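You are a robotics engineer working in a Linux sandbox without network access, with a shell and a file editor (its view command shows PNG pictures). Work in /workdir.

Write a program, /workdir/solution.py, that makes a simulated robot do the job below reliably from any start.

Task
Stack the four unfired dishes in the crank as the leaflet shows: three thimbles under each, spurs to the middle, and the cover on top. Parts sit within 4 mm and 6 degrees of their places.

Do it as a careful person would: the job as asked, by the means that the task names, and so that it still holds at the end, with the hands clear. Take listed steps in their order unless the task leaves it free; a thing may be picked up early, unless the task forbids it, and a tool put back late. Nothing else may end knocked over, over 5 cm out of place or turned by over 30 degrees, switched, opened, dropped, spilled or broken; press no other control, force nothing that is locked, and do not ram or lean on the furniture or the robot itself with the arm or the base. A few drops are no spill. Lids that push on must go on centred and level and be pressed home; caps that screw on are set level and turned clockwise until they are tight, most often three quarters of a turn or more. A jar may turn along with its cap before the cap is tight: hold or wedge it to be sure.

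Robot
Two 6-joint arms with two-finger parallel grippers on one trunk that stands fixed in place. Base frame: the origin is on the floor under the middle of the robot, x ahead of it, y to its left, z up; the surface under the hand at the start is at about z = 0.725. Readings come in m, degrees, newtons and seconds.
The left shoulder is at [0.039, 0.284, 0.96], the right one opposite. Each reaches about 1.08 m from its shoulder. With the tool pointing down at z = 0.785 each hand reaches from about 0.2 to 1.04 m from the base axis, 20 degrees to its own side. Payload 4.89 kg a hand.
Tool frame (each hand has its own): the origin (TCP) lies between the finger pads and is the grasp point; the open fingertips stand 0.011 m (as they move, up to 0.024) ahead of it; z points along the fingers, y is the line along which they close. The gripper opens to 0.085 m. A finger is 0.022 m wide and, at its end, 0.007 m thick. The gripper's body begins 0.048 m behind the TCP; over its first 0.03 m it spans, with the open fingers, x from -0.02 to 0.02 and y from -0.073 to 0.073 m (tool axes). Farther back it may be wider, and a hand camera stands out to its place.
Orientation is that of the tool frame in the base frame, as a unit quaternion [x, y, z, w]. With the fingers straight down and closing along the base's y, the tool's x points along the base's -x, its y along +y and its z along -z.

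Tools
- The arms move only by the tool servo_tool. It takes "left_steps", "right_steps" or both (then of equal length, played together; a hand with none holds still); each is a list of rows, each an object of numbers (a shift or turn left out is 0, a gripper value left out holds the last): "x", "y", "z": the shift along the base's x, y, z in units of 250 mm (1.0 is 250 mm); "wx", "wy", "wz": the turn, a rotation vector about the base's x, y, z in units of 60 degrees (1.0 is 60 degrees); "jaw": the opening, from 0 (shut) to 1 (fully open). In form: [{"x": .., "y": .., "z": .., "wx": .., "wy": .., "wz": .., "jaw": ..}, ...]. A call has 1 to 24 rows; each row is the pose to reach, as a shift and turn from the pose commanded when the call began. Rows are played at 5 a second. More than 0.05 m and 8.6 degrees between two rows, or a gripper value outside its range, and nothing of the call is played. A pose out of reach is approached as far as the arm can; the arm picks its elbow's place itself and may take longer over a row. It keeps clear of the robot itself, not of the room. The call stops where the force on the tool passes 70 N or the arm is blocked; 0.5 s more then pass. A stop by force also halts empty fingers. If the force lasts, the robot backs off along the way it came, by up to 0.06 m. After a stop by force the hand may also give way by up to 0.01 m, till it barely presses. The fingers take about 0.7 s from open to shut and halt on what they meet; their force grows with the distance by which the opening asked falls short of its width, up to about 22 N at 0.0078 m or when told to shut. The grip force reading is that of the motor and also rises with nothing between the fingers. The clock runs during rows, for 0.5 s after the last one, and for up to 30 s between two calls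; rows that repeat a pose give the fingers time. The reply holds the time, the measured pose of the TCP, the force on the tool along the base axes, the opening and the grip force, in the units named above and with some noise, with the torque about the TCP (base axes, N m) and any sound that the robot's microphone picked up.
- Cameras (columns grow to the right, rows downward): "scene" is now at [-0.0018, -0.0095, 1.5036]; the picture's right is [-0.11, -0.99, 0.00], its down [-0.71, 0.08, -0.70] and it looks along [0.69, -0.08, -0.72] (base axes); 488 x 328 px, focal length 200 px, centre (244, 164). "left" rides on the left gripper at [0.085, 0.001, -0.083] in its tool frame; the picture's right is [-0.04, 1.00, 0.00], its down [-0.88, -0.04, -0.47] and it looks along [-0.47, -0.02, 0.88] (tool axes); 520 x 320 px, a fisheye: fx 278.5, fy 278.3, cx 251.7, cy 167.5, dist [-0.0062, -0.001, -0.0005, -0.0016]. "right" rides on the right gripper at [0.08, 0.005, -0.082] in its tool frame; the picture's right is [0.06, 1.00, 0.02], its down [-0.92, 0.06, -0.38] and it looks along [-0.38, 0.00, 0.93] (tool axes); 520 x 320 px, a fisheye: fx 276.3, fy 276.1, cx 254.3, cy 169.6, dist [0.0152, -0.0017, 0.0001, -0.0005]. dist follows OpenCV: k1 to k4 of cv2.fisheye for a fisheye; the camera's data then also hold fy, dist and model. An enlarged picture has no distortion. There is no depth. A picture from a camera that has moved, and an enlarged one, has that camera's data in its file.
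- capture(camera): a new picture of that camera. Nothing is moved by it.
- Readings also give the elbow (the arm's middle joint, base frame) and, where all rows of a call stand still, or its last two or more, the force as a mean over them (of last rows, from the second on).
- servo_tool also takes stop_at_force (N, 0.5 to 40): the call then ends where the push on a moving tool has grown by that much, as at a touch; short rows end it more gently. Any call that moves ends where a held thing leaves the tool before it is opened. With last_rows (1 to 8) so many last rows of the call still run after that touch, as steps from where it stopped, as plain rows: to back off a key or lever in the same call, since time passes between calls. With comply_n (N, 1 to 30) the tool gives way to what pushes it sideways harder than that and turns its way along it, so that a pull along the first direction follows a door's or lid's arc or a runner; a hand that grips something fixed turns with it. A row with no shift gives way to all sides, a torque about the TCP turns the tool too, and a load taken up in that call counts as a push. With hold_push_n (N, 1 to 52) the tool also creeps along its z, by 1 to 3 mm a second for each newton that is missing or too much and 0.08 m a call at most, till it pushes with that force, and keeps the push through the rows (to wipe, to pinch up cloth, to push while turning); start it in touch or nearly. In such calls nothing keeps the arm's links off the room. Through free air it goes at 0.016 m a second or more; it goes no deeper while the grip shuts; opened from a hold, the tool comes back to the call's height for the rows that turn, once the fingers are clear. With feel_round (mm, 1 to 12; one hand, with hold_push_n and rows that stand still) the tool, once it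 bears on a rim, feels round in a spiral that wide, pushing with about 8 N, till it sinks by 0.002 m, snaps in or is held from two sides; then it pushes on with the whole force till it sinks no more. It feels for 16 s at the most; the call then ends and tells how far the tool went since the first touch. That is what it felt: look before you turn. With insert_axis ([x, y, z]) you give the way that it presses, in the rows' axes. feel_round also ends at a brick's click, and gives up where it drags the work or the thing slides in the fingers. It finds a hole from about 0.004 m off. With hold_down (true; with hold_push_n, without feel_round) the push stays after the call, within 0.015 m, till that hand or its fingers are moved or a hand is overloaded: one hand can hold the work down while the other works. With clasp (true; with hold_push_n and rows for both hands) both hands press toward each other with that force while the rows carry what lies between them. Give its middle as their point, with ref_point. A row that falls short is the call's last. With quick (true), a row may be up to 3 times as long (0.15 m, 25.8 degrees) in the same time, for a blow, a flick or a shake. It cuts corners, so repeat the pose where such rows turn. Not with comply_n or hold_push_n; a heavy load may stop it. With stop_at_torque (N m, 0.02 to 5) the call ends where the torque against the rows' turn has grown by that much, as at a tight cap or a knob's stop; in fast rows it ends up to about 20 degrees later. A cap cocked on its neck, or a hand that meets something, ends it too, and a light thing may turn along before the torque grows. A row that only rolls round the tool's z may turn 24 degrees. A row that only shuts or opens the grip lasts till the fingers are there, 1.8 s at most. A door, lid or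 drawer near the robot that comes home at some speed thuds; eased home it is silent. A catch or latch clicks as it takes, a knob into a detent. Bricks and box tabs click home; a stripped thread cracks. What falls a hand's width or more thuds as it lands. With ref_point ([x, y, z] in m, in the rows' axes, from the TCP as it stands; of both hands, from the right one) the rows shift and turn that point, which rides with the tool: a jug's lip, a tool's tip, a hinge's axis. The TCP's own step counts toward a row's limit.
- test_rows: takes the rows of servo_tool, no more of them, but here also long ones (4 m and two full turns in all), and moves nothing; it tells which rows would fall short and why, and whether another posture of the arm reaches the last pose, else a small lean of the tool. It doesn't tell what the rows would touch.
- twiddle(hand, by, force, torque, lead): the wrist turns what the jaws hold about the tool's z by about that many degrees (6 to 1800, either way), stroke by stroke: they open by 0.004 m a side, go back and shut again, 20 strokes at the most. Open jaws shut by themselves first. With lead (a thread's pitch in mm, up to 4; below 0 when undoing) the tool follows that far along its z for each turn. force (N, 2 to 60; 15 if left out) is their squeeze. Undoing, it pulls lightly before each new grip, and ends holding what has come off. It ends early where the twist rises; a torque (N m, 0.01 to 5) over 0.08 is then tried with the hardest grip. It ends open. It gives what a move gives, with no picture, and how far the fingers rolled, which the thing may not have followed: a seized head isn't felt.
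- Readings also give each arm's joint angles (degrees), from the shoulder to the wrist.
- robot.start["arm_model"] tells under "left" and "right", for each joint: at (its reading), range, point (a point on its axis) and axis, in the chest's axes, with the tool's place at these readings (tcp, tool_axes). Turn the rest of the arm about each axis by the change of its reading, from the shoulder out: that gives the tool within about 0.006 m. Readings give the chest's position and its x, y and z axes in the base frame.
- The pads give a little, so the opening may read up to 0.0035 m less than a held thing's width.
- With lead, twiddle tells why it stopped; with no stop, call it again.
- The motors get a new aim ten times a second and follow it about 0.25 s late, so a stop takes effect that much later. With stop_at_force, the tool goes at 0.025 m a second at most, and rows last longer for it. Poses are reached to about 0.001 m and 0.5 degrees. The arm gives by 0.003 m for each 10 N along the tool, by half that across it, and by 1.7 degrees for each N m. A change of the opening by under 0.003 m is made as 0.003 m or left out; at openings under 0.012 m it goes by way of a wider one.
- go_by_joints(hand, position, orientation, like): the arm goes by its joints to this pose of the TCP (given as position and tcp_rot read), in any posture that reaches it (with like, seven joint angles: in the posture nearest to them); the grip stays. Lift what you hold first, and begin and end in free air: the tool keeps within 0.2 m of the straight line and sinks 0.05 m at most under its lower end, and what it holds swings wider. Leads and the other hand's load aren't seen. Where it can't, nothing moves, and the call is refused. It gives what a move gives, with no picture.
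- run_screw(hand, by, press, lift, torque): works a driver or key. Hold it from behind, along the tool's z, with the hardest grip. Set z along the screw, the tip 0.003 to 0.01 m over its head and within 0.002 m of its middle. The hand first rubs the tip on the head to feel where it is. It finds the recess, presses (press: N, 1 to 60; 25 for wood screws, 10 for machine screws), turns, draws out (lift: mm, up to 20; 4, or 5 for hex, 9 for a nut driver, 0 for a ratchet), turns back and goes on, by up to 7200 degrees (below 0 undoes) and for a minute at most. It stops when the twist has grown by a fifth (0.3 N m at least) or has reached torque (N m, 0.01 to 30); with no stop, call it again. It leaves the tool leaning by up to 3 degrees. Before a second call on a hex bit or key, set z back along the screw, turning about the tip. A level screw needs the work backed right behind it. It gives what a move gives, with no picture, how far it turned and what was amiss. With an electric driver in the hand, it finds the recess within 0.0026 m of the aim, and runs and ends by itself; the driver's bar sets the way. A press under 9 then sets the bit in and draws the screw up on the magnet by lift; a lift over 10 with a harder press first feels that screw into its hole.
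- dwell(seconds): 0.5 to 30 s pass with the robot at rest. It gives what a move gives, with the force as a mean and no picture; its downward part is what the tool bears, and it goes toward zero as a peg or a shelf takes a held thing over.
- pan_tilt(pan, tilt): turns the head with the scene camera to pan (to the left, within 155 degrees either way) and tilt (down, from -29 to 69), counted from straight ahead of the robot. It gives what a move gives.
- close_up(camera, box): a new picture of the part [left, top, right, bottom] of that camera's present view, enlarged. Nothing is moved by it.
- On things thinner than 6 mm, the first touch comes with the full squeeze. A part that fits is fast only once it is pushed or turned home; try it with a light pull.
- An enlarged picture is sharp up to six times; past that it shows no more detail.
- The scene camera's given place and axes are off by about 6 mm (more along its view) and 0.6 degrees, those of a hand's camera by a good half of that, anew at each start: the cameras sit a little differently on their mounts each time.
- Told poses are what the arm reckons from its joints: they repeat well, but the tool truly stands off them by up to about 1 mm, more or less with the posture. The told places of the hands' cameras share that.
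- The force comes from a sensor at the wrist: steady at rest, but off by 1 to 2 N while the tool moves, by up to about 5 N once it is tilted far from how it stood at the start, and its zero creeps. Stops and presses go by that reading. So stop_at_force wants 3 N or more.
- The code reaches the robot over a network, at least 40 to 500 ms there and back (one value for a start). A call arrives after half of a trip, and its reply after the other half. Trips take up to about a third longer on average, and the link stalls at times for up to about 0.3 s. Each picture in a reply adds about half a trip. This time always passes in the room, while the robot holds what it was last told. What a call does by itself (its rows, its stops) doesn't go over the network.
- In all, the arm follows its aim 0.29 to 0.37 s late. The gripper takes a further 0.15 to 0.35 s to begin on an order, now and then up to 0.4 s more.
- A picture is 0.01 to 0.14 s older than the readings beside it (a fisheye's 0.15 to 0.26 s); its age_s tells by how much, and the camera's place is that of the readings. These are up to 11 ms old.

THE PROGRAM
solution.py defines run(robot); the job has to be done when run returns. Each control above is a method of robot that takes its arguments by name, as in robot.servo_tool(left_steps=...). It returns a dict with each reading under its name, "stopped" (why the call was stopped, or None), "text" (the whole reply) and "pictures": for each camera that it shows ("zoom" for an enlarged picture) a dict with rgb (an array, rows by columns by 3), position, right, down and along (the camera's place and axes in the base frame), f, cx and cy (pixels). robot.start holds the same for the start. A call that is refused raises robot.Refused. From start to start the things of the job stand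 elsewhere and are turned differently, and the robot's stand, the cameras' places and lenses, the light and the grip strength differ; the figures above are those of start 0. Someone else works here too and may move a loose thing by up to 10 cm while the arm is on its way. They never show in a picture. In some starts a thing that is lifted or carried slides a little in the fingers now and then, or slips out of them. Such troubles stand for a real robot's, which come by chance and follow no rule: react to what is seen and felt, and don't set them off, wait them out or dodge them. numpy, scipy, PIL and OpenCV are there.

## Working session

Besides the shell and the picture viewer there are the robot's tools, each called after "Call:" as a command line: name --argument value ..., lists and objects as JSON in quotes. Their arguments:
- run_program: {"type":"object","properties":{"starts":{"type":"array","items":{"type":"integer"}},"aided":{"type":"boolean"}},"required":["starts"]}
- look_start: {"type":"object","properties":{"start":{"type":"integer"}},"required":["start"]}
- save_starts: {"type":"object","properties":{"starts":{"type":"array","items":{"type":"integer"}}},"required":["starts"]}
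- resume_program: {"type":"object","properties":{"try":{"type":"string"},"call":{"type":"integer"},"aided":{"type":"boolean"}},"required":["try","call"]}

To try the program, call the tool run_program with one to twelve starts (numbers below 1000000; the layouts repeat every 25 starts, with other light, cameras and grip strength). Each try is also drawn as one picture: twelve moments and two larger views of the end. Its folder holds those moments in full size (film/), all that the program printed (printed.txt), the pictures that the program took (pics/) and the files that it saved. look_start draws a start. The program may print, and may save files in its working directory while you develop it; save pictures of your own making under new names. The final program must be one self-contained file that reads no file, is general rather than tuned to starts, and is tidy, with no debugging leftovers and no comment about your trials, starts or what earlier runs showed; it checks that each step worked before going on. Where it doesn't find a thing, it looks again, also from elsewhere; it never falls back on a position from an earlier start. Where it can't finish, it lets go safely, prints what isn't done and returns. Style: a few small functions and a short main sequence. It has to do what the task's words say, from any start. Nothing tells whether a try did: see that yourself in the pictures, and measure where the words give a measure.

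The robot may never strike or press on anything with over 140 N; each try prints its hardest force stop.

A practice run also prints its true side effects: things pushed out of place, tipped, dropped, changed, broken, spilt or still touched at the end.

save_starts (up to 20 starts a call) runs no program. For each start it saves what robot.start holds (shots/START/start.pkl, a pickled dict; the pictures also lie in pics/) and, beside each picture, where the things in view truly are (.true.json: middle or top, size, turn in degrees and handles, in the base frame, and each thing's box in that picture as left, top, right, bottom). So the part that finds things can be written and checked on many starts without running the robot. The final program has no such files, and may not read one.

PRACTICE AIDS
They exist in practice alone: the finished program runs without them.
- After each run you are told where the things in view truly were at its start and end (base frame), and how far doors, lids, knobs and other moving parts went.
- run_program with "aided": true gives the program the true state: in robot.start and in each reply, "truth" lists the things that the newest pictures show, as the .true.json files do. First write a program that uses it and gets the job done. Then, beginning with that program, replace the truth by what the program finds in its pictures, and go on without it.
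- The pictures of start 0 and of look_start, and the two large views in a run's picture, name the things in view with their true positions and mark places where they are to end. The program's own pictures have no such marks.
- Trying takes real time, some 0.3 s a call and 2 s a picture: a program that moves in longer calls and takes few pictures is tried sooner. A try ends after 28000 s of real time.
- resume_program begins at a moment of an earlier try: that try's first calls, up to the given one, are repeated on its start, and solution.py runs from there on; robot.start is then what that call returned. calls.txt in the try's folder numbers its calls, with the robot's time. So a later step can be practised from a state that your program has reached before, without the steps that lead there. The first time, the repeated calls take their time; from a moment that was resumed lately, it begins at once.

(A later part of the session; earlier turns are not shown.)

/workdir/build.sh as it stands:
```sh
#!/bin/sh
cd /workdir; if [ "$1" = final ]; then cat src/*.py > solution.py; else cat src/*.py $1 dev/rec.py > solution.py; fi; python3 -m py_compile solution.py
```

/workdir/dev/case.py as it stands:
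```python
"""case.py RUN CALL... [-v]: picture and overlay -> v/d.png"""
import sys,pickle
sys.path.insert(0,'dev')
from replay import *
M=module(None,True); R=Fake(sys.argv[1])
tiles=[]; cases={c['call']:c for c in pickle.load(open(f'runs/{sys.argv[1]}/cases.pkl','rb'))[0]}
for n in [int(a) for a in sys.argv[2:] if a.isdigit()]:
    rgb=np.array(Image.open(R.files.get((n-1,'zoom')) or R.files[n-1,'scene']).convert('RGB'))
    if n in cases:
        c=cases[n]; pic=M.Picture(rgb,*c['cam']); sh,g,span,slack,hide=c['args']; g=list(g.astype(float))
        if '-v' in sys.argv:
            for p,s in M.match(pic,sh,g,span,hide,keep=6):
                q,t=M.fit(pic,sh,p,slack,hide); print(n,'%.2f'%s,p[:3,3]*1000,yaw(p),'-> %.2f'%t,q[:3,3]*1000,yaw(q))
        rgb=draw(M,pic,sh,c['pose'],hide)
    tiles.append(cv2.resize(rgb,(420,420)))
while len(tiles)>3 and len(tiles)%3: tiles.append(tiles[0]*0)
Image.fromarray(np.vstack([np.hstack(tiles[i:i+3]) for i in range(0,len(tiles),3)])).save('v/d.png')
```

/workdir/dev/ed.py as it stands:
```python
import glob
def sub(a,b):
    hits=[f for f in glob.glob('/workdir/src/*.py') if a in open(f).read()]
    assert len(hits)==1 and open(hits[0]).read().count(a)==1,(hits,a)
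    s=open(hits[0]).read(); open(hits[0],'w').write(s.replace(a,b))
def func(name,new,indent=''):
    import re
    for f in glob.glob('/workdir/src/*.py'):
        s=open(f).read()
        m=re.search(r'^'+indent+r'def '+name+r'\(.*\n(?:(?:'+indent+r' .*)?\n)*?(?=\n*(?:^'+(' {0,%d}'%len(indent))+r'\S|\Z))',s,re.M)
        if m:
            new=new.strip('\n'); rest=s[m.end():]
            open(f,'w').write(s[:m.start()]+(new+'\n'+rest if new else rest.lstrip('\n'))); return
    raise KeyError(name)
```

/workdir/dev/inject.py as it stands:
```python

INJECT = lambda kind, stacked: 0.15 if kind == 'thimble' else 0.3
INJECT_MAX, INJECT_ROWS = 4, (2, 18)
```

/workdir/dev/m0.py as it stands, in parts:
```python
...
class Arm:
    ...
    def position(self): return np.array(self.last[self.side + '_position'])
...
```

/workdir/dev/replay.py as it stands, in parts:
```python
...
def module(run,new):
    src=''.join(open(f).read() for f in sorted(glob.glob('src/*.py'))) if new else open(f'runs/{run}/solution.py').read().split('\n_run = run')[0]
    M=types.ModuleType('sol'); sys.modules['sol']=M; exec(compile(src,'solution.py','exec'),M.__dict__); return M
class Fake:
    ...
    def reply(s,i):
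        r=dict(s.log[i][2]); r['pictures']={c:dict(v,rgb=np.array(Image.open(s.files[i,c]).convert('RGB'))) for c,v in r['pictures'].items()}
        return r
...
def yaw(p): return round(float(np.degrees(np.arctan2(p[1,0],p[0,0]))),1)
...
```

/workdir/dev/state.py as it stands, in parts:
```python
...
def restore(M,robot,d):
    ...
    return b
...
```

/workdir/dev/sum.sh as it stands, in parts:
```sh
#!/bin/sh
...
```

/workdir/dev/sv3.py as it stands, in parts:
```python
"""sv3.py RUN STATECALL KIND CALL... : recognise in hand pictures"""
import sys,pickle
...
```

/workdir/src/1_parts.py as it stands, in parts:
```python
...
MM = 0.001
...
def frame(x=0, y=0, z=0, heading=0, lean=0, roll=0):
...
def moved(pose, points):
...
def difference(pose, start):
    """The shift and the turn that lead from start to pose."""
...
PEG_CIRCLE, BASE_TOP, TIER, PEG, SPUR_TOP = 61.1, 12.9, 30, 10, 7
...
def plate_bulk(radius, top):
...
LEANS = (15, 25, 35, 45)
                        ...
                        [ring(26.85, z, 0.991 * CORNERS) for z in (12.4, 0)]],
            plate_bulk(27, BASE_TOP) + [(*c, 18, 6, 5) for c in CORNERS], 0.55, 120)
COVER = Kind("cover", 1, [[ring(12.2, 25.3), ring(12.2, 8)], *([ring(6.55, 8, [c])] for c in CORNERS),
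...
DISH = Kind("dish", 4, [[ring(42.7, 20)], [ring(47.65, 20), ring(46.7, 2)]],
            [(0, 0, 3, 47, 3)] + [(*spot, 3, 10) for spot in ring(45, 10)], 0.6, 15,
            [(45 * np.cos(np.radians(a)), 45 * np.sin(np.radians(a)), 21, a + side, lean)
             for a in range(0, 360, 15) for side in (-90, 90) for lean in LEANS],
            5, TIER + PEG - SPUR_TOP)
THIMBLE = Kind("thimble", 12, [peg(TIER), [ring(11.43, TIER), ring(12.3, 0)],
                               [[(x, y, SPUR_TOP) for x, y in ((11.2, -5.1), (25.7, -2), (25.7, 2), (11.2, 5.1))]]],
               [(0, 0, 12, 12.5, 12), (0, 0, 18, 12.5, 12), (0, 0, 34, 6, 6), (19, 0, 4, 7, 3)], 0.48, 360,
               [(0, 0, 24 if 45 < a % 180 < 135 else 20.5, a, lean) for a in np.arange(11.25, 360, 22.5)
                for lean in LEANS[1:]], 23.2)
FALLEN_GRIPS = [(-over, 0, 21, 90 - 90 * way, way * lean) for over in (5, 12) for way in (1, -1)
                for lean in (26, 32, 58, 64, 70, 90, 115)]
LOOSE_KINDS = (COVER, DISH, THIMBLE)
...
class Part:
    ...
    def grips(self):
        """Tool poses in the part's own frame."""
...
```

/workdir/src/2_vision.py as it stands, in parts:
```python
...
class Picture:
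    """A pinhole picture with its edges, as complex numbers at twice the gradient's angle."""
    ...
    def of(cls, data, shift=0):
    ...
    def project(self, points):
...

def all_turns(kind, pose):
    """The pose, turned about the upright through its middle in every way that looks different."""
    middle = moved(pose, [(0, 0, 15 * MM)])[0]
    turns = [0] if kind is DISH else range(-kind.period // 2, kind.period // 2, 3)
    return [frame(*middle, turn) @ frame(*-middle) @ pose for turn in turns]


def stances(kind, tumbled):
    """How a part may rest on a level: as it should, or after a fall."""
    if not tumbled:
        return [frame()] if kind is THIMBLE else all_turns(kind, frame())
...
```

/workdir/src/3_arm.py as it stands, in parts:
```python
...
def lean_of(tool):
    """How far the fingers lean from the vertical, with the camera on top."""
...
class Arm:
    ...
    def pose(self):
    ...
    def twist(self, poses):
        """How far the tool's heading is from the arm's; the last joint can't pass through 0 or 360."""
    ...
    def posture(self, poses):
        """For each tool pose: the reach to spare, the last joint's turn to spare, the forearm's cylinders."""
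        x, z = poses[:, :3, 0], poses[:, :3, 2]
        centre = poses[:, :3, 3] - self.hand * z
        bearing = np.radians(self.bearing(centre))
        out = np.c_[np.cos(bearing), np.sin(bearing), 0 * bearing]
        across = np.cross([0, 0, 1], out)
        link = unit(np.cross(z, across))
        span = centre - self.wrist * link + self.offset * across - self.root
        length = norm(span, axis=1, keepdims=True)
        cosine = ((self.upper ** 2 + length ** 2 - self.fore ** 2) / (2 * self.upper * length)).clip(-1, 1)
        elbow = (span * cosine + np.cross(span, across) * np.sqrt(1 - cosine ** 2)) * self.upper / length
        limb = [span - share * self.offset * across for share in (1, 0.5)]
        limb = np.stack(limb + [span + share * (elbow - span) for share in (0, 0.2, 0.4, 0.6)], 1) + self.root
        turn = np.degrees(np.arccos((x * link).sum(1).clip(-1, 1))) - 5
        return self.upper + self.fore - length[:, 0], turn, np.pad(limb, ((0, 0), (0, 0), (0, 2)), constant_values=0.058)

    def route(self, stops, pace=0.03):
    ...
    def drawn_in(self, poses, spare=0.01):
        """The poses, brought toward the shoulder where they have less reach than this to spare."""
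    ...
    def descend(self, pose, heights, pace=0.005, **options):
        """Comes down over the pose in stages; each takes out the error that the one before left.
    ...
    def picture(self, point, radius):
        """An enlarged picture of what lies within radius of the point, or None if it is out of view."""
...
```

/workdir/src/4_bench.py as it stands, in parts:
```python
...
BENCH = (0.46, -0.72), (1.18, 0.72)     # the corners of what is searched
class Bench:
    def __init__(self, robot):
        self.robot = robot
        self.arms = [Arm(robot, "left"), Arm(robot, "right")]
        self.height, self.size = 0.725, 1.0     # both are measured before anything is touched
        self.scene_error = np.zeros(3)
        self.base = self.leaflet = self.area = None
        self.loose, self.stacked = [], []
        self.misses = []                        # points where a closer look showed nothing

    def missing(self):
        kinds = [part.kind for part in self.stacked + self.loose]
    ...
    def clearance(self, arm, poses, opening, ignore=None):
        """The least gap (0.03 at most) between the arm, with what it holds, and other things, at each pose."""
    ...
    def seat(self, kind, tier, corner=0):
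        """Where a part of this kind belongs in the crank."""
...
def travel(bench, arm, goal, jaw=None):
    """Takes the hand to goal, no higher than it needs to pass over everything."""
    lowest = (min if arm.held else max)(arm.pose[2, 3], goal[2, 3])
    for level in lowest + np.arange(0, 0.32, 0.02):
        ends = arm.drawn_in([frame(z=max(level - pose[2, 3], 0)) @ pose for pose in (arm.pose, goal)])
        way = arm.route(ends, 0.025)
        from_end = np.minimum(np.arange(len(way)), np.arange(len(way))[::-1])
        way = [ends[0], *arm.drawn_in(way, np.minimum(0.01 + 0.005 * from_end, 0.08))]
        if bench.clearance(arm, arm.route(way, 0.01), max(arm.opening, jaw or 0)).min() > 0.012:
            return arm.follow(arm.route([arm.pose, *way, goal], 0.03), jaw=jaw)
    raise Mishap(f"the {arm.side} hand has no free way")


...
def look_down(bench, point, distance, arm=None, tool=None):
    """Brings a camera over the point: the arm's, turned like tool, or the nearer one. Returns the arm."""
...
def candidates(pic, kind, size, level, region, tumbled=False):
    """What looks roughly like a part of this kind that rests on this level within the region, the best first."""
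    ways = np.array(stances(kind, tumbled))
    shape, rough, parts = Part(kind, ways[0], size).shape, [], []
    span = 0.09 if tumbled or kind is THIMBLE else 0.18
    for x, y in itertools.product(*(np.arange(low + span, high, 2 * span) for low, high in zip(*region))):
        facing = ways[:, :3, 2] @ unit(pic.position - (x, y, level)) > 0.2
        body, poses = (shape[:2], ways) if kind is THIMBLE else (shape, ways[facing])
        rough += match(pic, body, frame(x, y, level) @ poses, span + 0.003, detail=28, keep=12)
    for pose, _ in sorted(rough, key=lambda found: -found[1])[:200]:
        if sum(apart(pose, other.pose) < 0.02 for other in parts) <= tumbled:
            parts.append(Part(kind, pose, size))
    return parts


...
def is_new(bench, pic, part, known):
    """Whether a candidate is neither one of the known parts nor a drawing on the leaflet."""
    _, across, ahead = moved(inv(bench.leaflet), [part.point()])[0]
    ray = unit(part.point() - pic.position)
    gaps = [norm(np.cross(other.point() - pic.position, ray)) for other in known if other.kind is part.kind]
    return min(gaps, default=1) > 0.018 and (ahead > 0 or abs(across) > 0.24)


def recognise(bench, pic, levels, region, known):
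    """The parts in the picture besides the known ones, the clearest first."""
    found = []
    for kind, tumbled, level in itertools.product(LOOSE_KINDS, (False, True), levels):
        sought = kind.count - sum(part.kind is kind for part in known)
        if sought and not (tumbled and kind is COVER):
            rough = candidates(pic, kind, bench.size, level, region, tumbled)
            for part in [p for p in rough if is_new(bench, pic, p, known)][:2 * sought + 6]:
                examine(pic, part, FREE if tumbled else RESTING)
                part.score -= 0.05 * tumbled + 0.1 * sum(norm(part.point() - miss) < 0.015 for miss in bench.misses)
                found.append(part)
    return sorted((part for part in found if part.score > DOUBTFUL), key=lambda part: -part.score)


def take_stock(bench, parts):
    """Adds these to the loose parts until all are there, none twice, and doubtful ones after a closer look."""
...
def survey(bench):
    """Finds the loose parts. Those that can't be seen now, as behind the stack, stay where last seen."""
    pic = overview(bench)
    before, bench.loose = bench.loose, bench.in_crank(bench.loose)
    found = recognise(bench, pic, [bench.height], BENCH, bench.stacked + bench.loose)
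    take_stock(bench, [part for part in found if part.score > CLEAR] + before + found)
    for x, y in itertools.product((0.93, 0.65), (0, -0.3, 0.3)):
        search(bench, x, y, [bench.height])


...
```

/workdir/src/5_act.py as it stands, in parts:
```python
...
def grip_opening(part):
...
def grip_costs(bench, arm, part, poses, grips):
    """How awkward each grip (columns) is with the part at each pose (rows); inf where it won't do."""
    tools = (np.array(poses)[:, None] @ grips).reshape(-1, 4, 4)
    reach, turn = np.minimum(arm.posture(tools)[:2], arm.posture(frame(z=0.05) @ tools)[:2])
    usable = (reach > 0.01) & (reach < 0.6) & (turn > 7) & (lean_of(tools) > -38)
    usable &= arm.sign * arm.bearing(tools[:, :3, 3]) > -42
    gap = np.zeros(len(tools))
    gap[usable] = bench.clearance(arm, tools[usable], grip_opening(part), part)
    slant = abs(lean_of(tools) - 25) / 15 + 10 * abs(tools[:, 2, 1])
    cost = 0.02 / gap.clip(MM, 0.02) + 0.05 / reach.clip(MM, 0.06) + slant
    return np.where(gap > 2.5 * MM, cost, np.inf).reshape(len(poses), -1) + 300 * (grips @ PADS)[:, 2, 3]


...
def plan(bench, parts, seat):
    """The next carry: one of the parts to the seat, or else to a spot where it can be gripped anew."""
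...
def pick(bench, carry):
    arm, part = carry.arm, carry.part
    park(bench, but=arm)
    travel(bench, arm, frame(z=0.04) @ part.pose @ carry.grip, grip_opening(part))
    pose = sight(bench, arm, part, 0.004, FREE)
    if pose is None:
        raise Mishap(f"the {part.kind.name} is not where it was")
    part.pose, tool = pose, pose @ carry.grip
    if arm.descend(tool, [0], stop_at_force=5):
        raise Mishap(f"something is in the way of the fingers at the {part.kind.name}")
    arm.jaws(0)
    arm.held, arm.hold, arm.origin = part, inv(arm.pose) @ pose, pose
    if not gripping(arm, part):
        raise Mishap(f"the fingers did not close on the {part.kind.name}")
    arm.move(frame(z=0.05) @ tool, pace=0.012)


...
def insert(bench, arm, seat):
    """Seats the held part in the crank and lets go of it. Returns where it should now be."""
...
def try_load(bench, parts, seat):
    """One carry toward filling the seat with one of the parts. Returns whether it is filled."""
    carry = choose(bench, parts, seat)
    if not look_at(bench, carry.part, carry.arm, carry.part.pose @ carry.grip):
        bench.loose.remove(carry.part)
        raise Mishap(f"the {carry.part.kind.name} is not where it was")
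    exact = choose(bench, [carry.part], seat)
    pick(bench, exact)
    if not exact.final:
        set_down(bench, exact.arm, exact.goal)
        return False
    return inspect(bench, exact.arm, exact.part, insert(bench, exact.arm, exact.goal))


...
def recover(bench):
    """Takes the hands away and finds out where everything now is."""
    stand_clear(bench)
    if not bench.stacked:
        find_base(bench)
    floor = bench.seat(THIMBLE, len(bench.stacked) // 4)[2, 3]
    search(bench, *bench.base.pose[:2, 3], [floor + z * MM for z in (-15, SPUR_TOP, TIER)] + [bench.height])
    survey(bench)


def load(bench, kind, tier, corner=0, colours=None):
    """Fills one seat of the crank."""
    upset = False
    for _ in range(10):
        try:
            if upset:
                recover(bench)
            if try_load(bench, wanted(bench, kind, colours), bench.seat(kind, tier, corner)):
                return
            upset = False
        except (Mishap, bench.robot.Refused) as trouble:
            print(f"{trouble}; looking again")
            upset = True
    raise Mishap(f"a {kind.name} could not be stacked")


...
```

View /workdir/v/d.png

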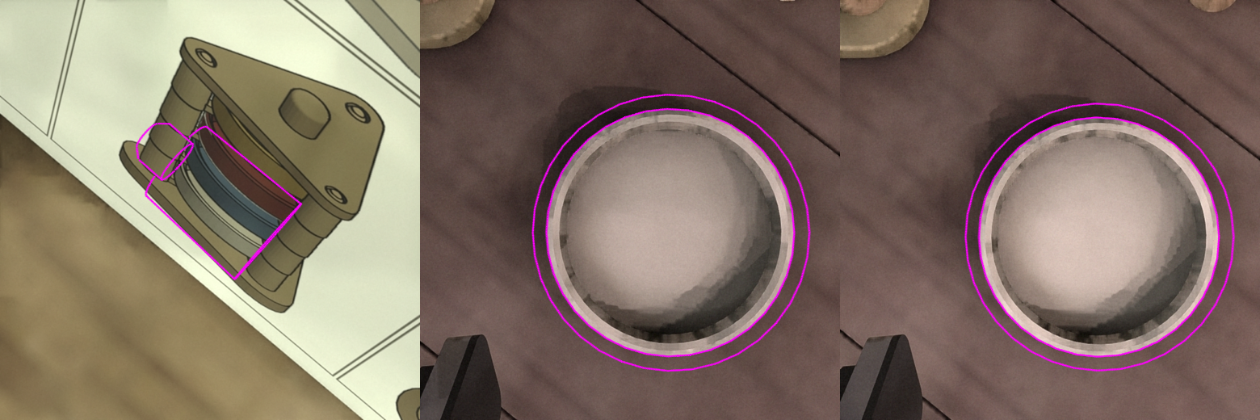

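```bash
cd /workdir; cp -r src src_bak23; python3 - <<'P'
import sys; sys.path.insert(0,'dev')
from ed import *
sub('''FALLEN_GRIPS = [(-over, 0, 21, 90 - 90 * way, way * lean) for over in (5, 12) for way in (1, -1)
                for lean in (26, 32, 58, 64, 70, 90, 115)]''','''FALLEN_GRIPS = [(depth - tip, 0, 21, 90 - 90 * way, way * lean) for depth in (6, 0) for way in (1, -1)
                for lean, tip in ((26, 12), (32, 12), (58, 12), (64, 11.5), (70, 11), (90, 9), (115, 11.5))]''')
sub("plate_bulk(27, BASE_TOP) +","plate_bulk(27, 9) +")
func('all_turns','''
def all_turns(kind, pose):
    """The pose, turned about its middle: a dish tilted either way, others round the upright."""
    middle = moved(pose, [(0, 0, 15 * MM)])[0]
    if kind is DISH:
        turns = [(0, *tilt) for tilt in itertools.product(range(-18, 19, 6), repeat=2)]
    else:
        turns = [(turn, 0, 0) for turn in range(-kind.period // 2, kind.period // 2, 3)]
    return [frame(*middle, *turn) @ frame(*-middle) @ pose for turn in turns]
''')
sub('''        turn = np.degrees(np.arccos((x * link).sum(1).clip(-1, 1))) - 5
        return self.upper + self.fore - length[:, 0], turn, np.pad(limb, ((0, 0), (0, 0), (0, 2)), constant_values=0.058)
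''','''        roll = np.degrees(np.arccos((x * link).sum(1).clip(-1, 1)))
        fold = self.sign * np.degrees(np.arcsin((z * across).sum(1).clip(-1, 1)))    # toward the forearm
        return (self.upper + self.fore - length[:, 0], np.min([roll - 5, 56 - fold, 80 + fold], 0),
                np.pad(limb, ((0, 0), (0, 0), (0, 2)), constant_values=0.058))
''')
sub("the reach to spare, the last joint's turn to spare, the forearm's cylinders","the reach to spare, the wrist's turn to spare, the forearm's cylinders")
sub('''    for level in lowest + np.arange(0, 0.32, 0.02):
        ends = arm.drawn_in([frame(z=max(level - pose[2, 3], 0)) @ pose for pose in (arm.pose, goal)])
''','''    unfolded = [pose @ frame(lean=max(lean_of(pose) - max(LEANS), 0)) for pose in (arm.pose, goal)]
    for level in lowest + np.arange(0, 0.32, 0.02):
        ends = arm.drawn_in([frame(z=max(level - pose[2, 3], 0)) @ pose for pose in unfolded])
''')
sub('''    span = 0.09 if tumbled or kind is THIMBLE else 0.18
    for x, y in itertools.product(*(np.arange(low + span, high, 2 * span) for low, high in zip(*region))):
''','''    span = (0.045 if pic.position[2] < level + 0.5 else 0.09) * (1 if tumbled or kind is THIMBLE else 2)
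    for x, y in itertools.product(*(np.arange(low + span, high, 2 * span) for low, high in zip(*region))):
''')
sub("(ahead > 0 or abs(across) > 0.24)","(ahead > 0.005 or abs(across) > 0.24)")
sub('''def recognise(bench, pic, levels, region, known):
    """The parts in the picture besides the known ones, the clearest first."""
    found = []
    for kind, tumbled, level in itertools.product(LOOSE_KINDS, (False, True), levels):''','''def recognise(bench, pic, floors):
    """The missing parts that seem to rest on these (level, region) floors, the clearest first."""
    known, found = bench.stacked + bench.loose, []
    for kind, tumbled, (level, region) in itertools.product(LOOSE_KINDS, (False, True), floors):''')
func('search','''
def search(bench, x, y, raised=()):
    """If a part is missing, looks round a spot with a hand's camera: on the bench and at the raised levels."""
    spot, square = np.array([x, y, np.mean([bench.height, *raised])]), np.array([[-0.09], [0.09]])
    pic = bench.missing() and look_down(bench, spot, 0.38).picture(spot, 0.2)
    if pic:
        floors = [(bench.height, spot[:2] + 2 * square)] + [(level, spot[:2] + square) for level in raised]
        take_stock(bench, recognise(bench, pic, floors))
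''')
sub("recognise(bench, pic, [bench.height], BENCH, bench.stacked + bench.loose)","recognise(bench, pic, [(bench.height, BENCH)])")
sub("search(bench, x, y, [bench.height])","search(bench, x, y)")
sub("[floor + z * MM for z in (-15, SPUR_TOP, TIER)] + [bench.height])","[floor + z * MM for z in (-15, SPUR_TOP, TIER)])")
sub('''        self.misses = []                        # points where a closer look showed nothing
''','''        self.misses = []                        # points where a closer look showed nothing
        self.tried = []                         # tool poses already tried for the present seat
''')
sub('''    cost = 0.02 / gap.clip(MM, 0.02) + 0.05 / reach.clip(MM, 0.06) + slant
''','''    again = sum(norm((tools - tool) * [1, 1, 1, 20], axis=(1, 2)) < 0.5 for tool in bench.tried)
    cost = 0.02 / gap.clip(MM, 0.02) + 0.05 / reach.clip(MM, 0.06) + slant + again ** 3
''')
sub('''    pick(bench, exact)
''','''    bench.tried += [exact.part.pose @ exact.grip, exact.goal @ exact.grip]
    pick(bench, exact)
''')
sub('''    upset = False
    for _ in range(10):''','''    upset, bench.tried = False, []
    for _ in range(10):''')
sub('''    if arm.descend(tool, [0], stop_at_force=5):
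''','''    if arm.descend(tool, [0], stop_at_force=5) and norm(difference(tool, arm.pose)[0]) > 2 * MM:
''')
P
./build.sh; python3 dev/sv3.py 023_start9 356 dish 338 411 | grep -v " 0\.[234]"; python3 - <<'P'
import sys; sys.argv=['','runs/024_start5/tests.pkl']; sys.path.insert(0,'dev')
from selfc import *
bad=[]
for side,poses,tw,r in o:
    m=re.search(r'\(row (\d+): ([^;]*);',r['text'])
    if m and int(m[1])>4 and 'other' not in m[2]:
        k=int(m[1])-1; reach,turn,_=arms[side].posture(poses[k:k+1])
        if reach[0]>0.01 and turn[0]>5: print(m[2],reach,turn)
P
```

```text
338 (520, 520, 3) 443.8 10.655365705490112
1 [870.8 -12.5 760.1] [-75.1 -30.1  58.8] -> [872.4 -11.1 764.4] [-81.5 -26.5  51.5] 0.86 True
411 (520, 520, 3) 443.2 10.435644149780273
1 [871.  -12.5 760.1] [-75.1 -30.1  58.8] -> [872.2 -11.4 763.7] [-81.1 -26.2  52.3] 0.74 True
2 [882.  232.1 745.9] [ -3.7 -49.9  86.6] -> [878.9 229.7 742.7] [ 16.1 -13.2  97.8] 0.73 True
3 [882.  232.1 749.9] [ -0.  -58.8  80.9] -> [882.7 235.8 749.1] [  2.8 -43.3  90.1] 0.67 True
joint 6 at its end (1 is at the shoulder) [0.3] [6.7]
joint 6 at its end (1 is at the shoulder) [0.] [5.8]
```

```bash
cd /workdir; ./build.sh dev/inject.py
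```

```text
(no output)
```

Call:
run_program --starts '[6,32,29,34]' --aided true

```text
start 6: the program ran to its end; ended at 1727 s after 691 calls; force stops 0; side effects: none; picture: runs/025_start6/film.png
truly, at the start (base frame, m): crank base middle [0.818, -0.163, 0.727], turned -5.0 degrees; kiln thimble middle [0.579, -0.074, 0.736], turned -70.0 degrees; kiln thimble middle [0.671, -0.471, 0.736], turned 160.0 degrees; kiln thimble middle [0.676, -0.098, 0.736], turned -43.0 degrees; unfired dish middle [0.764, -0.372, 0.726], turned 55.0 degrees; kiln thimble middle [0.874, -0.598, 0.736], turned 36.0 degrees; kiln thimble middle [0.811, 0.09, 0.736], turned -165.0 degrees; kiln thimble middle [0.657, -0.398, 0.736], turned 141.0 degrees; unfired dish middle [0.705, 0.079, 0.726], turned -95.0 degrees; kiln thimble middle [0.671, 0.214, 0.736], turned -38.0 degrees; kiln thimble middle [0.577, -0.553, 0.736], turned -95.0 degrees; kiln thimble middle [0.942, 0.029, 0.736], turned -120.0 degrees; unfired dish middle [0.842, 0.241, 0.726], turned 83.0 degrees; kiln thimble middle [0.909, -0.537, 0.736], turned -119.0 degrees; kiln thimble middle [0.772, -0.003, 0.736], turned -136.0 degrees; kiln thimble middle [0.63, -0.513, 0.736], turned -170.0 degrees
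truly, at the end (base frame, m): crank base middle [0.818, -0.163, 0.727], turned -5.0 degrees; kiln thimble middle [0.822, -0.123, 0.781], turned -96.0 degrees; kiln thimble middle [0.766, -0.203, 0.843], turned 24.0 degrees; kiln thimble middle [0.767, -0.203, 0.812], turned 24.0 degrees; unfired dish middle [0.816, -0.18, 0.746], turned 70.0 degrees; kiln thimble middle [0.766, -0.203, 0.75], turned 25.0 degrees; kiln thimble middle [0.862, -0.211, 0.75], turned 145.0 degrees; kiln thimble middle [0.862, -0.21, 0.781], turned 144.0 degrees; unfired dish middle [0.817, -0.178, 0.777], turned -111.0 degrees; kiln thimble middle [0.822, -0.123, 0.812], turned -96.0 degrees; kiln thimble middle [0.863, -0.21, 0.843], turned 144.0 degrees; kiln thimble middle [0.767, -0.203, 0.781], turned 24.0 degrees; unfired dish middle [0.816, -0.178, 0.808], turned 61.0 degrees; kiln thimble middle [0.822, -0.123, 0.75], turned -94.0 degrees; kiln thimble middle [0.862, -0.21, 0.812], turned 144.0 degrees; kiln thimble middle [0.822, -0.123, 0.843], turned -95.0 degrees
the dish is not where it was; looking again
the right hand did not get there: test drop; looking again
the right hand did not get there: test drop; looking again
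the right hand did not get there: test drop; looking again
the right hand did not get there: test drop; looking again

start 32: the program ran to its end; ended at 1785 s after 597 calls; force stops 0; side effects: none; picture: runs/025_start32/film.png
truly, at the start (base frame, m): crank base middle [0.9, -0.037, 0.744], turned -35.0 degrees; kiln thimble middle [0.99, 0.274, 0.752], turned -164.0 degrees; kiln thimble middle [0.742, -0.254, 0.752], turned -37.0 degrees; kiln thimble middle [0.871, 0.32, 0.752], turned 38.0 degrees; unfired dish middle [0.661, 0.279, 0.742], turned 127.0 degrees; kiln thimble middle [0.746, -0.405, 0.752], turned -113.0 degrees; kiln thimble middle [0.796, 0.158, 0.752], turned 12.0 degrees; kiln thimble middle [0.807, -0.385, 0.752], turned -22.0 degrees; unfired dish middle [0.683, -0.025, 0.742], turned -16.0 degrees; kiln thimble middle [0.761, 0.111, 0.752], turned 54.0 degrees; kiln thimble middle [0.797, -0.33, 0.752], turned -94.0 degrees; kiln thimble middle [0.709, 0.085, 0.752], turned -96.0 degrees; unfired dish middle [1.016, -0.22, 0.742], turned -180.0 degrees; kiln thimble middle [0.712, -0.201, 0.752], turned -139.0 degrees; kiln thimble middle [0.796, 0.261, 0.752], turned 48.0 degrees; kiln thimble middle [0.789, -0.455, 0.752], turned 157.0 degrees
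truly, at the end (base frame, m): crank base middle [0.901, -0.037, 0.744], turned -35.0 degrees; kiln thimble middle [0.923, -0.005, 0.766], turned -125.0 degrees; kiln thimble middle [0.923, -0.004, 0.796], turned -125.0 degrees; kiln thimble middle [0.838, -0.045, 0.766], turned -5.0 degrees; unfired dish middle [0.891, -0.049, 0.762], turned 96.0 degrees; kiln thimble middle [0.916, -0.098, 0.827], turned 115.0 degrees; kiln thimble middle [0.837, -0.045, 0.857], turned -5.0 degrees; kiln thimble middle [0.916, -0.099, 0.796], turned 115.0 degrees; unfired dish middle [0.891, -0.049, 0.793], turned -7.0 degrees; kiln thimble middle [0.916, -0.098, 0.857], turned 115.0 degrees; kiln thimble middle [0.916, -0.099, 0.766], turned 115.0 degrees; kiln thimble middle [0.923, -0.004, 0.857], turned -125.0 degrees; unfired dish middle [0.891, -0.049, 0.823], turned -169.0 degrees; kiln thimble middle [0.923, -0.004, 0.827], turned -125.0 degrees; kiln thimble middle [0.838, -0.045, 0.796], turned -5.0 degrees; kiln thimble middle [0.837, -0.045, 0.827], turned -4.0 degrees
the thimble is not where it was; looking again
the right hand did not get there: test drop; looking again
the left hand did not get there: test drop; looking again
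the right hand did not get there: test drop; looking again
the right hand did not get there: test drop; looking again

start 29: the program ran to its end; ended at 1676 s after 547 calls; force stops 0; side effects: none; picture: runs/025_start29/film.png
truly, at the start (base frame, m): crank base middle [0.879, 0.122, 0.734], turned 89.0 degrees; kiln thimble middle [0.638, 0.295, 0.743], turned 68.0 degrees; kiln thimble middle [0.808, -0.196, 0.743], turned 2.0 degrees; kiln thimble middle [0.631, 0.223, 0.743], turned 128.0 degrees; unfired dish middle [0.829, 0.569, 0.733], turned 19.0 degrees; kiln thimble middle [0.713, -0.193, 0.743], turned 75.0 degrees; kiln thimble middle [0.612, 0.409, 0.743], turned -11.0 degrees; kiln thimble middle [0.664, -0.02, 0.743], turned 61.0 degrees; unfired dish middle [0.954, -0.024, 0.733], turned 44.0 degrees; kiln thimble middle [0.587, 0.309, 0.743], turned -90.0 degrees; kiln thimble middle [0.92, -0.295, 0.743], turned 64.0 degrees; kiln thimble middle [0.763, 0.432, 0.743], turned 19.0 degrees; unfired dish middle [0.86, 0.292, 0.733], turned -79.0 degrees; kiln thimble middle [0.799, -0.332, 0.743], turned 49.0 degrees; kiln thimble middle [0.739, 0.269, 0.743], turned -70.0 degrees; kiln thimble middle [0.734, -0.049, 0.743], turned -91.0 degrees
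truly, at the end (base frame, m): crank base middle [0.878, 0.122, 0.734], turned 89.0 degrees; kiln thimble middle [0.921, 0.072, 0.82], turned 119.0 degrees; kiln thimble middle [0.838, 0.123, 0.788], turned -1.0 degrees; kiln thimble middle [0.921, 0.072, 0.851], turned 119.0 degrees; unfired dish middle [0.894, 0.12, 0.754], turned -6.0 degrees; kiln thimble middle [0.922, 0.072, 0.757], turned 119.0 degrees; kiln thimble middle [0.838, 0.122, 0.82], turned 0.0 degrees; kiln thimble middle [0.921, 0.072, 0.789], turned 119.0 degrees; unfired dish middle [0.893, 0.122, 0.785], turned 57.0 degrees; kiln thimble middle [0.923, 0.17, 0.757], turned -122.0 degrees; kiln thimble middle [0.922, 0.17, 0.851], turned -121.0 degrees; kiln thimble middle [0.838, 0.123, 0.757], turned -1.0 degrees; unfired dish middle [0.894, 0.122, 0.816], turned -95.0 degrees; kiln thimble middle [0.837, 0.122, 0.851], turned -2.0 degrees; kiln thimble middle [0.923, 0.17, 0.789], turned -122.0 degrees; kiln thimble middle [0.923, 0.17, 0.82], turned -121.0 degrees
the right hand did not get there: test drop; looking again
the left hand did not get there: test drop; looking again

start 34: the program ran to its end; ended at 1690 s after 572 calls; force stops 0; side effects: none; picture: runs/025_start34/film.png
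truly, at the start (base frame, m): crank base middle [0.898, 0.047, 0.736], turned -174.0 degrees; kiln thimble middle [0.871, 0.395, 0.745], turned -128.0 degrees; kiln thimble middle [0.706, -0.292, 0.745], turned -25.0 degrees; kiln thimble middle [0.675, 0.321, 0.745], turned 135.0 degrees; unfired dish middle [0.966, 0.384, 0.735], turned 105.0 degrees; kiln thimble middle [0.727, -0.138, 0.745], turned -37.0 degrees; kiln thimble middle [0.782, 0.247, 0.745], turned -170.0 degrees; kiln thimble middle [0.669, -0.367, 0.745], turned -12.0 degrees; unfired dish middle [0.884, -0.138, 0.735], turned -59.0 degrees; kiln thimble middle [0.729, 0.321, 0.745], turned 102.0 degrees; kiln thimble middle [1.0, -0.116, 0.745], turned 48.0 degrees; kiln thimble middle [0.708, 0.379, 0.745], turned -164.0 degrees; unfired dish middle [0.872, -0.352, 0.735], turned -105.0 degrees; kiln thimble middle [1.018, -0.281, 0.745], turned 78.0 degrees; kiln thimble middle [0.68, 0.257, 0.745], turned 27.0 degrees; kiln thimble middle [0.76, -0.226, 0.745], turned 136.0 degrees
truly, at the end (base frame, m): crank base middle [0.898, 0.047, 0.736], turned -174.0 degrees; kiln thimble middle [0.87, 0.253, 0.75], turned -131.0 degrees; kiln thimble middle [0.845, 0.085, 0.758], turned -25.0 degrees; kiln thimble middle [0.94, 0.095, 0.82], turned -144.0 degrees; unfired dish middle [0.896, 0.062, 0.755], turned 76.0 degrees; kiln thimble middle [0.845, 0.085, 0.82], turned -25.0 degrees; kiln thimble middle [0.804, 0.267, 0.734], turned 150.0 degrees; kiln thimble middle [0.845, 0.086, 0.789], turned -26.0 degrees; unfired dish middle [0.896, 0.063, 0.786], turned -39.0 degrees; kiln thimble middle [0.901, 0.007, 0.82], turned 96.0 degrees; kiln thimble middle [0.941, 0.094, 0.789],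 turned -144.0 degrees; unfired dish middle [0.895, 0.063, 0.817], turned -80.0 degrees; kiln thimble middle [0.901, 0.007, 0.758], turned 95.0 degrees; kiln thimble middle [0.941, 0.094, 0.758], turned -144.0 degrees; kiln thimble middle [0.901, 0.007, 0.789], turned 95.0 degrees; unfired dish middle [0.883, 0.235, 0.735], turned 132.0 degrees
the left hand did not get there: test drop; looking again
the left hand did not get there: test drop; looking again
the left hand did not get there: test drop; looking again
the left hand did not get there: test drop; looking again
the next part is not to be seen, or no hand can get at it; looking again
the next part is not to be seen, or no hand can get at it; looking again
the next part is not to be seen, or no hand can get at it; looking again
the next part is not to be seen, or no hand can get at it; looking again
the next part is not to be seen, or no hand can get at it; looking again
the next part is not to be seen, or no hand can get at it; looking again
the next part is not to be seen, or no hand can get at it; looking again
the next part is not to be seen, or no hand can get at it; looking again
the next part is not to be seen, or no hand can get at it; looking again
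the next part is not to be seen, or no hand can get at it; looking again
Not done, a thimble could not be stacked. Left to stack: {'cover': 1, 'dish': 1, 'thimble': 3}
```

```bash
cd /workdir; dev/sum.sh 025_start34 | cut -c1-330 | grep -v '^$' | head -24
```

```text
--- 025_start34
size 1.0178 height 0.7239 calib (True, [3.1, 3.2, -2.6]) (True, [-3.9, 0.4, 1.9]) #43 survey n=17 t0.66 t1.00 t1.00
 |#45 0tr* -34/25 -1.2 |#63 0tl 169/25
!! #69 MISHAP the left hand did not get there: test drop
size 1.0183 height 0.7238 calib (True, [3.1, 3.2, -2.6]) (True, [-3.9, 0.4, 1.9]) #103 survey n=17 t0.65 t1.00 t1.00
 |#106 0tl 146/25 -0.1 |#131 1tr 11/25 0.0 |#152 2tr -34/24 -0.3 |#179 3dl -15/25
!! #185 MISHAP the left hand did not get there: test drop
#201 survey n=14 t0.65 t1.00 t1.00
 |#206 3dl 30/25
!! #212 MISHAP the left hand did not get there: test drop
#233 survey n=14 t0.64 t1.00 d1.00
 |#237 3dl 15/-1 0.1 |#264 4tl 101/25 0.7 |#288 5tr -11/25 -0.5 |#309 6tr -34/25 -0.5 |#334 7dl -60/25 0.4 |#359 8tl 146/25
!! #365 MISHAP the left hand did not get there: test drop
#384 survey n=9 t0.66 t1.00 t1.00
 |#386 8tl 169/25 0.3 |#407 9tr 34/25 -0.2 |#437 10tl -146/25 1.1 |#462 11dr 15/25 -0.5
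!! #485 MISHAP the next part is not to be seen, or no hand can get at it
#496 survey n=5 t0.69 t1.00 t1.00
!! #496 MISHAP the next part is not to be seen, or no hand can get at it
#505 survey n=5 t0.65 t1.00 t1.00
!! #505 MISHAP the next part is not to be seen, or no hand can get at it
#514 survey n=5 t0.66 t1.00 t1.00
!! #514 MISHAP the next part is not to be seen, or no hand can get at it
#523 survey n=5 t0.66 t1.00 t1.00
!! #523 MISHAP the next part is not to be seen, or no hand can get at it
```

```bash
cd /workdir; python3 dev/tr.py 025_start34 43 384 496 505; grep -E "look_at" runs/025_start34/trace.txt | head -4; python3 - <<'P'
import sys
sys.path.insert(0,'dev')
from replay import *
R=Fake('025_start34')
print([(i+1,n,k.get('camera')) for i,(n,k,r) in enumerate(R.log) if 484<i<500 and n!='servo_tool'])
P
```

```text
43 true t(871 395 745)/0 t(706 -292 745)/0 t(675 321 745)/0 d(966 384 735)/0 t(727 -138 745)/0 t(782 247 745)/0 t(669 -367 745)/0 d(884 -138 735)/0 t(729 321 745)/0 t(1000 -116 745)/0 t(708 379 745)/0 d(872 -352 735)/0 t(1018 -281 745)/0 t(680 257 745)/0 t(760 -226 745)/0 base [0.898 0.047]
  mine d(877 234 734)/0 0.91 d(956 384 734)/0 0.88 d(880 -139 740)/1 0.87 c(709 5 734)/0 0.86 t(671 313 744)/0 0.81 t(704 377 744)/0 0.81 t(781 247 744)/0 0.77 t(1026 -290 744)/0 0.76 t(865 399 744)/0 0.76 d(874 -354 740)/1 0.75 t(666 250 744)/0 0.74 t(721 311 744)/0 0.71 t(722 -138 744)/0 0.66 t(668 -373 744)/0 0.66 t(704 -294 744)/0 0.66 t(995 -122 743)/0 1.00 t(765 -231 743)/1 1.00
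384 true t(870 253 750)/0 t(675 321 745)/0 t(727 -138 745)/0 t(804 267 734)/92 t(729 321 745)/0 t(1000 -116 745)/0 d(872 -352 735)/0 base [0.898 0.047]
  mine d(877 234 734)/0 0.90 c(709 5 734)/0 0.86 t(671 313 744)/0 0.83 d(873 -354 740)/1 0.75 t(721 312 744)/0 0.72 t(873 259 744)/0 0.68 t(722 -138 744)/0 0.66 t(995 -122 743)/0 1.00 t(809 263 737)/93 1.00
496 true t(870 253 750)/0 t(804 267 734)/92 t(1000 -116 745)/0 base [0.898 0.047]
  mine d(877 234 734)/0 0.92 c(709 5 734)/0 0.87 t(873 259 744)/0 0.69 t(995 -122 743)/0 1.00 t(809 263 737)/93 1.00
505 true t(870 253 750)/0 t(804 267 734)/92 t(1000 -116 745)/0 base [0.898 0.047]
  mine d(877 234 734)/0 0.92 c(709 5 734)/0 0.87 t(873 259 744)/0 0.65 t(995 -122 743)/0 1.00 t(809 263 737)/93 1.00
#41 look_at thimble r s=0.87 [ 995.2 -121.9  722.5] 48.7 d [-5.1 -0.2 -1.4] [-0.2  0.2 -1.7]
#43 look_at thimble r s=0.88 [ 764.7 -231.3  722.7] 136.0 d [-4.6  3.7 -1.2] [-0.4  0.4 -1.2]
#45 look_at thimble r s=0.88 [1016.3 -288.4  722.4] 78.1 d [-10.2   1.5  -1.6] [-0.2  0.4 -3. ]
#63 look_at thimble l s=0.87 [874.5 399.9 724.2] -127.9 d [9.9 1.1 0.3] [ 0.   0.1 -1.6]
[(488, 'capture', 'scene'), (489, 'close_up', 'scene'), (490, 'close_up', 'scene'), (491, 'close_up', 'scene'), (492, 'close_up', 'scene'), (493, 'close_up', 'scene'), (494, 'close_up', 'scene'), (495, 'close_up', 'scene'), (496, 'close_up', 'scene'), (497, 'capture', 'scene'), (498, 'close_up', 'scene'), (499, 'close_up', 'scene'), (500, 'close_up', 'scene')]
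```

View /workdir/runs/025_start34/film.png

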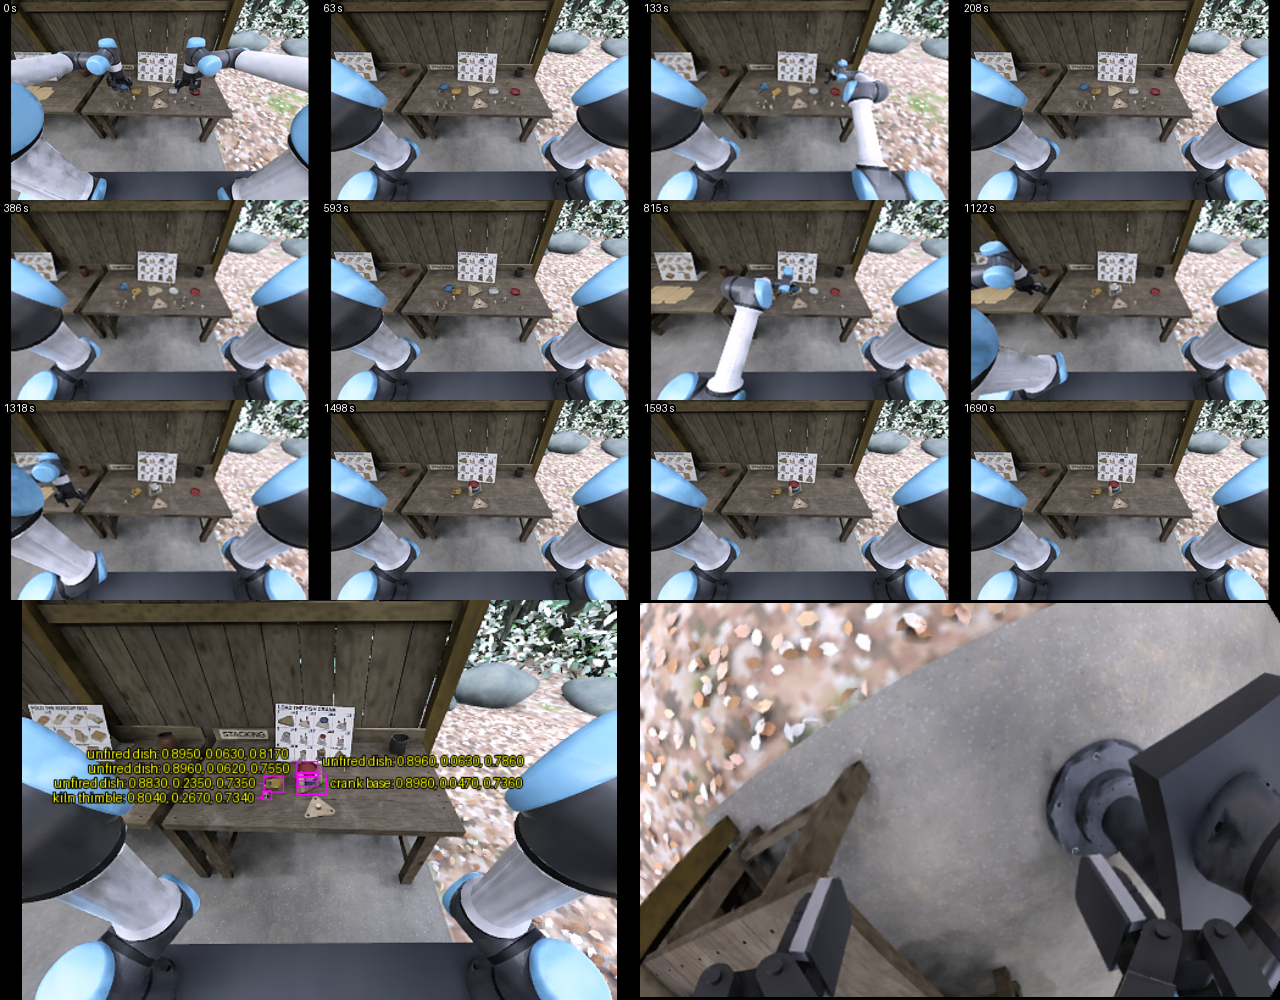

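```bash
cd /workdir; cat > dev/why.py <<'P'
"""why.py RUN CALL KIND : which constraint rules out the grips"""
import sys,pickle
sys.path.insert(0,'dev')
from state import *
M=module(None,True); run=sys.argv[1]; R=Fake(run)
b=restore(M,R,pickle.load(open(f'runs/{run}/cases.pkl','rb'))[1][int(sys.argv[2])]); kind=getattr(M,sys.argv[3].upper())
n=len(b.stacked); seat=b.seat(kind,n//4,n%4 if kind is M.THIMBLE else 0)
if __name__=='__main__':
    print('leaflet',b.leaflet[:3,3]*1000,yaw(b.leaflet),'h',b.height)
    for p in b.loose:
        if p.kind is kind:
            print(p.pose[:3,3]*1000,p.pose[:3,2]*100,yaw(p.pose))
            for a in b.arms:
                t=p.pose@p.grips(); reach,turn=np.minimum(a.posture(t)[:2],a.posture(M.frame(z=0.05)@t)[:2]); gap=b.clearance(a,t,M.grip_opening(p),p)
                ok=(reach>0.01)&(turn>7)&(M.lean_of(t)>-38)
                print('  ',a.side,'reachable',ok.sum(),'clear',(ok&(gap>0.0025)).sum())
                for k in np.argsort(-gap-ok)[:min(ok.sum(),4)]: print('     reach %.0f turn %.0f lean %.0f twist %.0f gap %.1f'%(reach[k]*1000,turn[k],M.lean_of(t[k]),a.twist(t[k]),gap[k]*1000))
            c=M.plan(b,[p],seat); print('   plan',c and (round(c.cost,1),c.arm.side,c.final,c.goal[:3,3]*1000,round(c.goal[2,2],1)))
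P
python3 dev/why.py 025_start34 496 thimble
```

```text
leaflet [1039.8   49.   740.5] -6.9 h 0.7237984754910252
[872.7 258.8 723.8] [  0.   0. 100.] -128.6
   left reachable 29 clear 0
     reach 144 turn 56 lean 25 twist 289 gap 0.2
     reach 159 turn 46 lean 35 twist 289 gap -0.2
     reach 34 turn 34 lean 25 twist 110 gap -0.4
     reach 58 turn 12 lean 45 twist 88 gap -1.3
   right reachable 0 clear 0
   plan None
[ 995.2 -121.9  722.5] [  0.3   0.3 100. ] 48.7
   left reachable 0 clear 0
   right reachable 11 clear 0
     reach 73 turn 10 lean 45 twist 343 gap -6.7
     reach 33 turn 13 lean 25 twist 343 gap -7.0
     reach 35 turn 24 lean 45 twist 320 gap -7.0
     reach 58 turn 12 lean 35 twist 343 gap -7.0
   plan None
[798.4 246.3 737.7] [51.8 85.4 -4.4] -145.4
   left reachable 22 clear 0
     reach 147 turn 58 lean 3 twist 240 gap -0.2
     reach 147 turn 55 lean -3 twist 60 gap -0.2
     reach 182 turn 35 lean 22 twist 60 gap -0.8
     reach 182 turn 35 lean -22 twist 240 gap -0.8
   right reachable 0 clear 0
   plan None
```

```bash
cd /workdir; python3 - <<'P'
import pickle,glob,numpy as np,os
np.set_printoptions(precision=1,suppress=True,linewidth=200)
S={}
for f in sorted(glob.glob('runs/02*/cases.pkl')):
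    st=pickle.load(open(f,'rb'))[1]; S[f.split('/')[1]]=st[min(st)]
for d in sorted(glob.glob('v/ov/02*')):
    fs=sorted(glob.glob(d+'/state*.pkl'),key=os.path.getmtime)
    if fs: S[d.split('/')[2]]=pickle.load(open(fs[0],'rb'))
for k,s in S.items():
    L=s['leaflet']; loc=np.array([(np.linalg.inv(L)@p[1][:,3]) for p in s['loose']]); near=[(round(l[2]*1000),round(l[1]*1000),p[0][0]) for l,p in zip(loc,s['loose']) if abs(l[1])<0.25]
    print(k,'size %.3f'%s['size'],'dz %.1f'%((L[2,3]-s['h'])*1000),'lean %.1f'%np.degrees(np.arcsin(L[2,0])),'from base %.0f'%(np.linalg.norm(L[:2,3]-s['base'][1][:2,3])*1000),sorted(near)[:2])
P
python3 - <<'P'
import sys
sys.path.insert(0,'dev')
from replay import *
R=Fake('025_start34')
print([(i+1,k.get('camera')) for i,(n,k,r) in enumerate(R.log) if n=='close_up' and k['camera']!='scene' and k['box'][2]-k['box'][0]>250])
P
python3 dev/case.py 023_start9 416 411
```

```text
023_start11 size 0.998 dz 7.2 lean 60.1 from base 163 [(142, 132, 'd'), (171, -183, 'd')]
023_start5 size 1.047 dz 14.5 lean 60.1 from base 173 [(22, -79, 't'), (91, -194, 'd')]
023_start6 size 1.026 dz 5.2 lean 59.7 from base 176 [(55, 205, 't'), (171, 248, 't')]
023_start9 size 1.018 dz 8.9 lean 60.1 from base 153 [(14, -176, 't'), (106, -212, 'd')]
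025_start29 size 1.038 dz 5.3 lean 59.8 from base 138 [(60, -187, 'd'), (141, 131, 'd')]
025_start32 size 1.009 dz 12.1 lean 59.3 from base 189 [(43, 233, 't'), (145, 118, 'd')]
025_start34 size 1.018 dz 16.5 lean 60.7 from base 145 [(1, -175, 't'), (101, -212, 'd')]
025_start6 size 1.024 dz 5.2 lean 59.6 from base 176 [(54, 207, 't'), (170, 249, 't')]
022_start4 size 1.043 dz 4.4 lean 59.8 from base 139 [(64, -187, 'd'), (141, 131, 'd')]
022_start6 size 1.025 dz 5.2 lean 59.6 from base 176 [(55, 206, 't'), (171, 249, 't')]
022_start7 size 1.008 dz 14.8 lean 60.9 from base 188 [(5, 241, 't'), (127, 141, 'd')]
[(1, 'left'), (2, 'right'), (21, 'left'), (87, 'left'), (89, 'left'), (190, 'left'), (219, 'left'), (370, 'left')]
```

```bash
cd /workdir; cat > dev/leaf.py <<'P'
import sys,pickle
sys.path.insert(0,'dev')
from state import *
M=module(None,True); run=sys.argv[1]; R=Fake(run)
sts=pickle.load(open(f'runs/{run}/cases.pkl','rb'))[1]; b=restore(M,R,sts[min(sts)]); tiles=[]
cam=np.array(R.start['pictures']['scene']['position'])+b.scene_error
for call in map(int,sys.argv[2:]):
    side=R.log[call-1][1]['camera']; arm=b.arms[side=='right']
    arm.reply=[r for n,k,r in R.log[:call] if n=='servo_tool'][-1]
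    pic=M.Picture.of(R.reply(call-1)['pictures']['zoom'],arm.pose[:3,:3]@arm.eye_error); im=None
    for dz,col in((0,(255,0,0)),(0.005,(0,0,255))):
        L=b.leaflet.copy(); ray=L[:3,3]-cam; L[:3,3]=cam+ray*(b.height+dz-cam[2])/ray[2]
        im=np.ascontiguousarray(pic.rgb) if im is None else im
        pts=[(0,y,0) for y in np.arange(-.21,.21,.004)]+[(x,y,0) for x in np.arange(0,.1,.004) for y in (-.21,.21)]
        for u,v in pic.project(M.moved(L,pts)): cv2.circle(im,(int(u),int(v)),1,col,-1)
    tiles.append(cv2.resize(im,(600,600)))
Image.fromarray(np.hstack(tiles)).save('v/d.png')
P
python3 dev/leaf.py 023_start9 338 416
```

```text
(no output)
```

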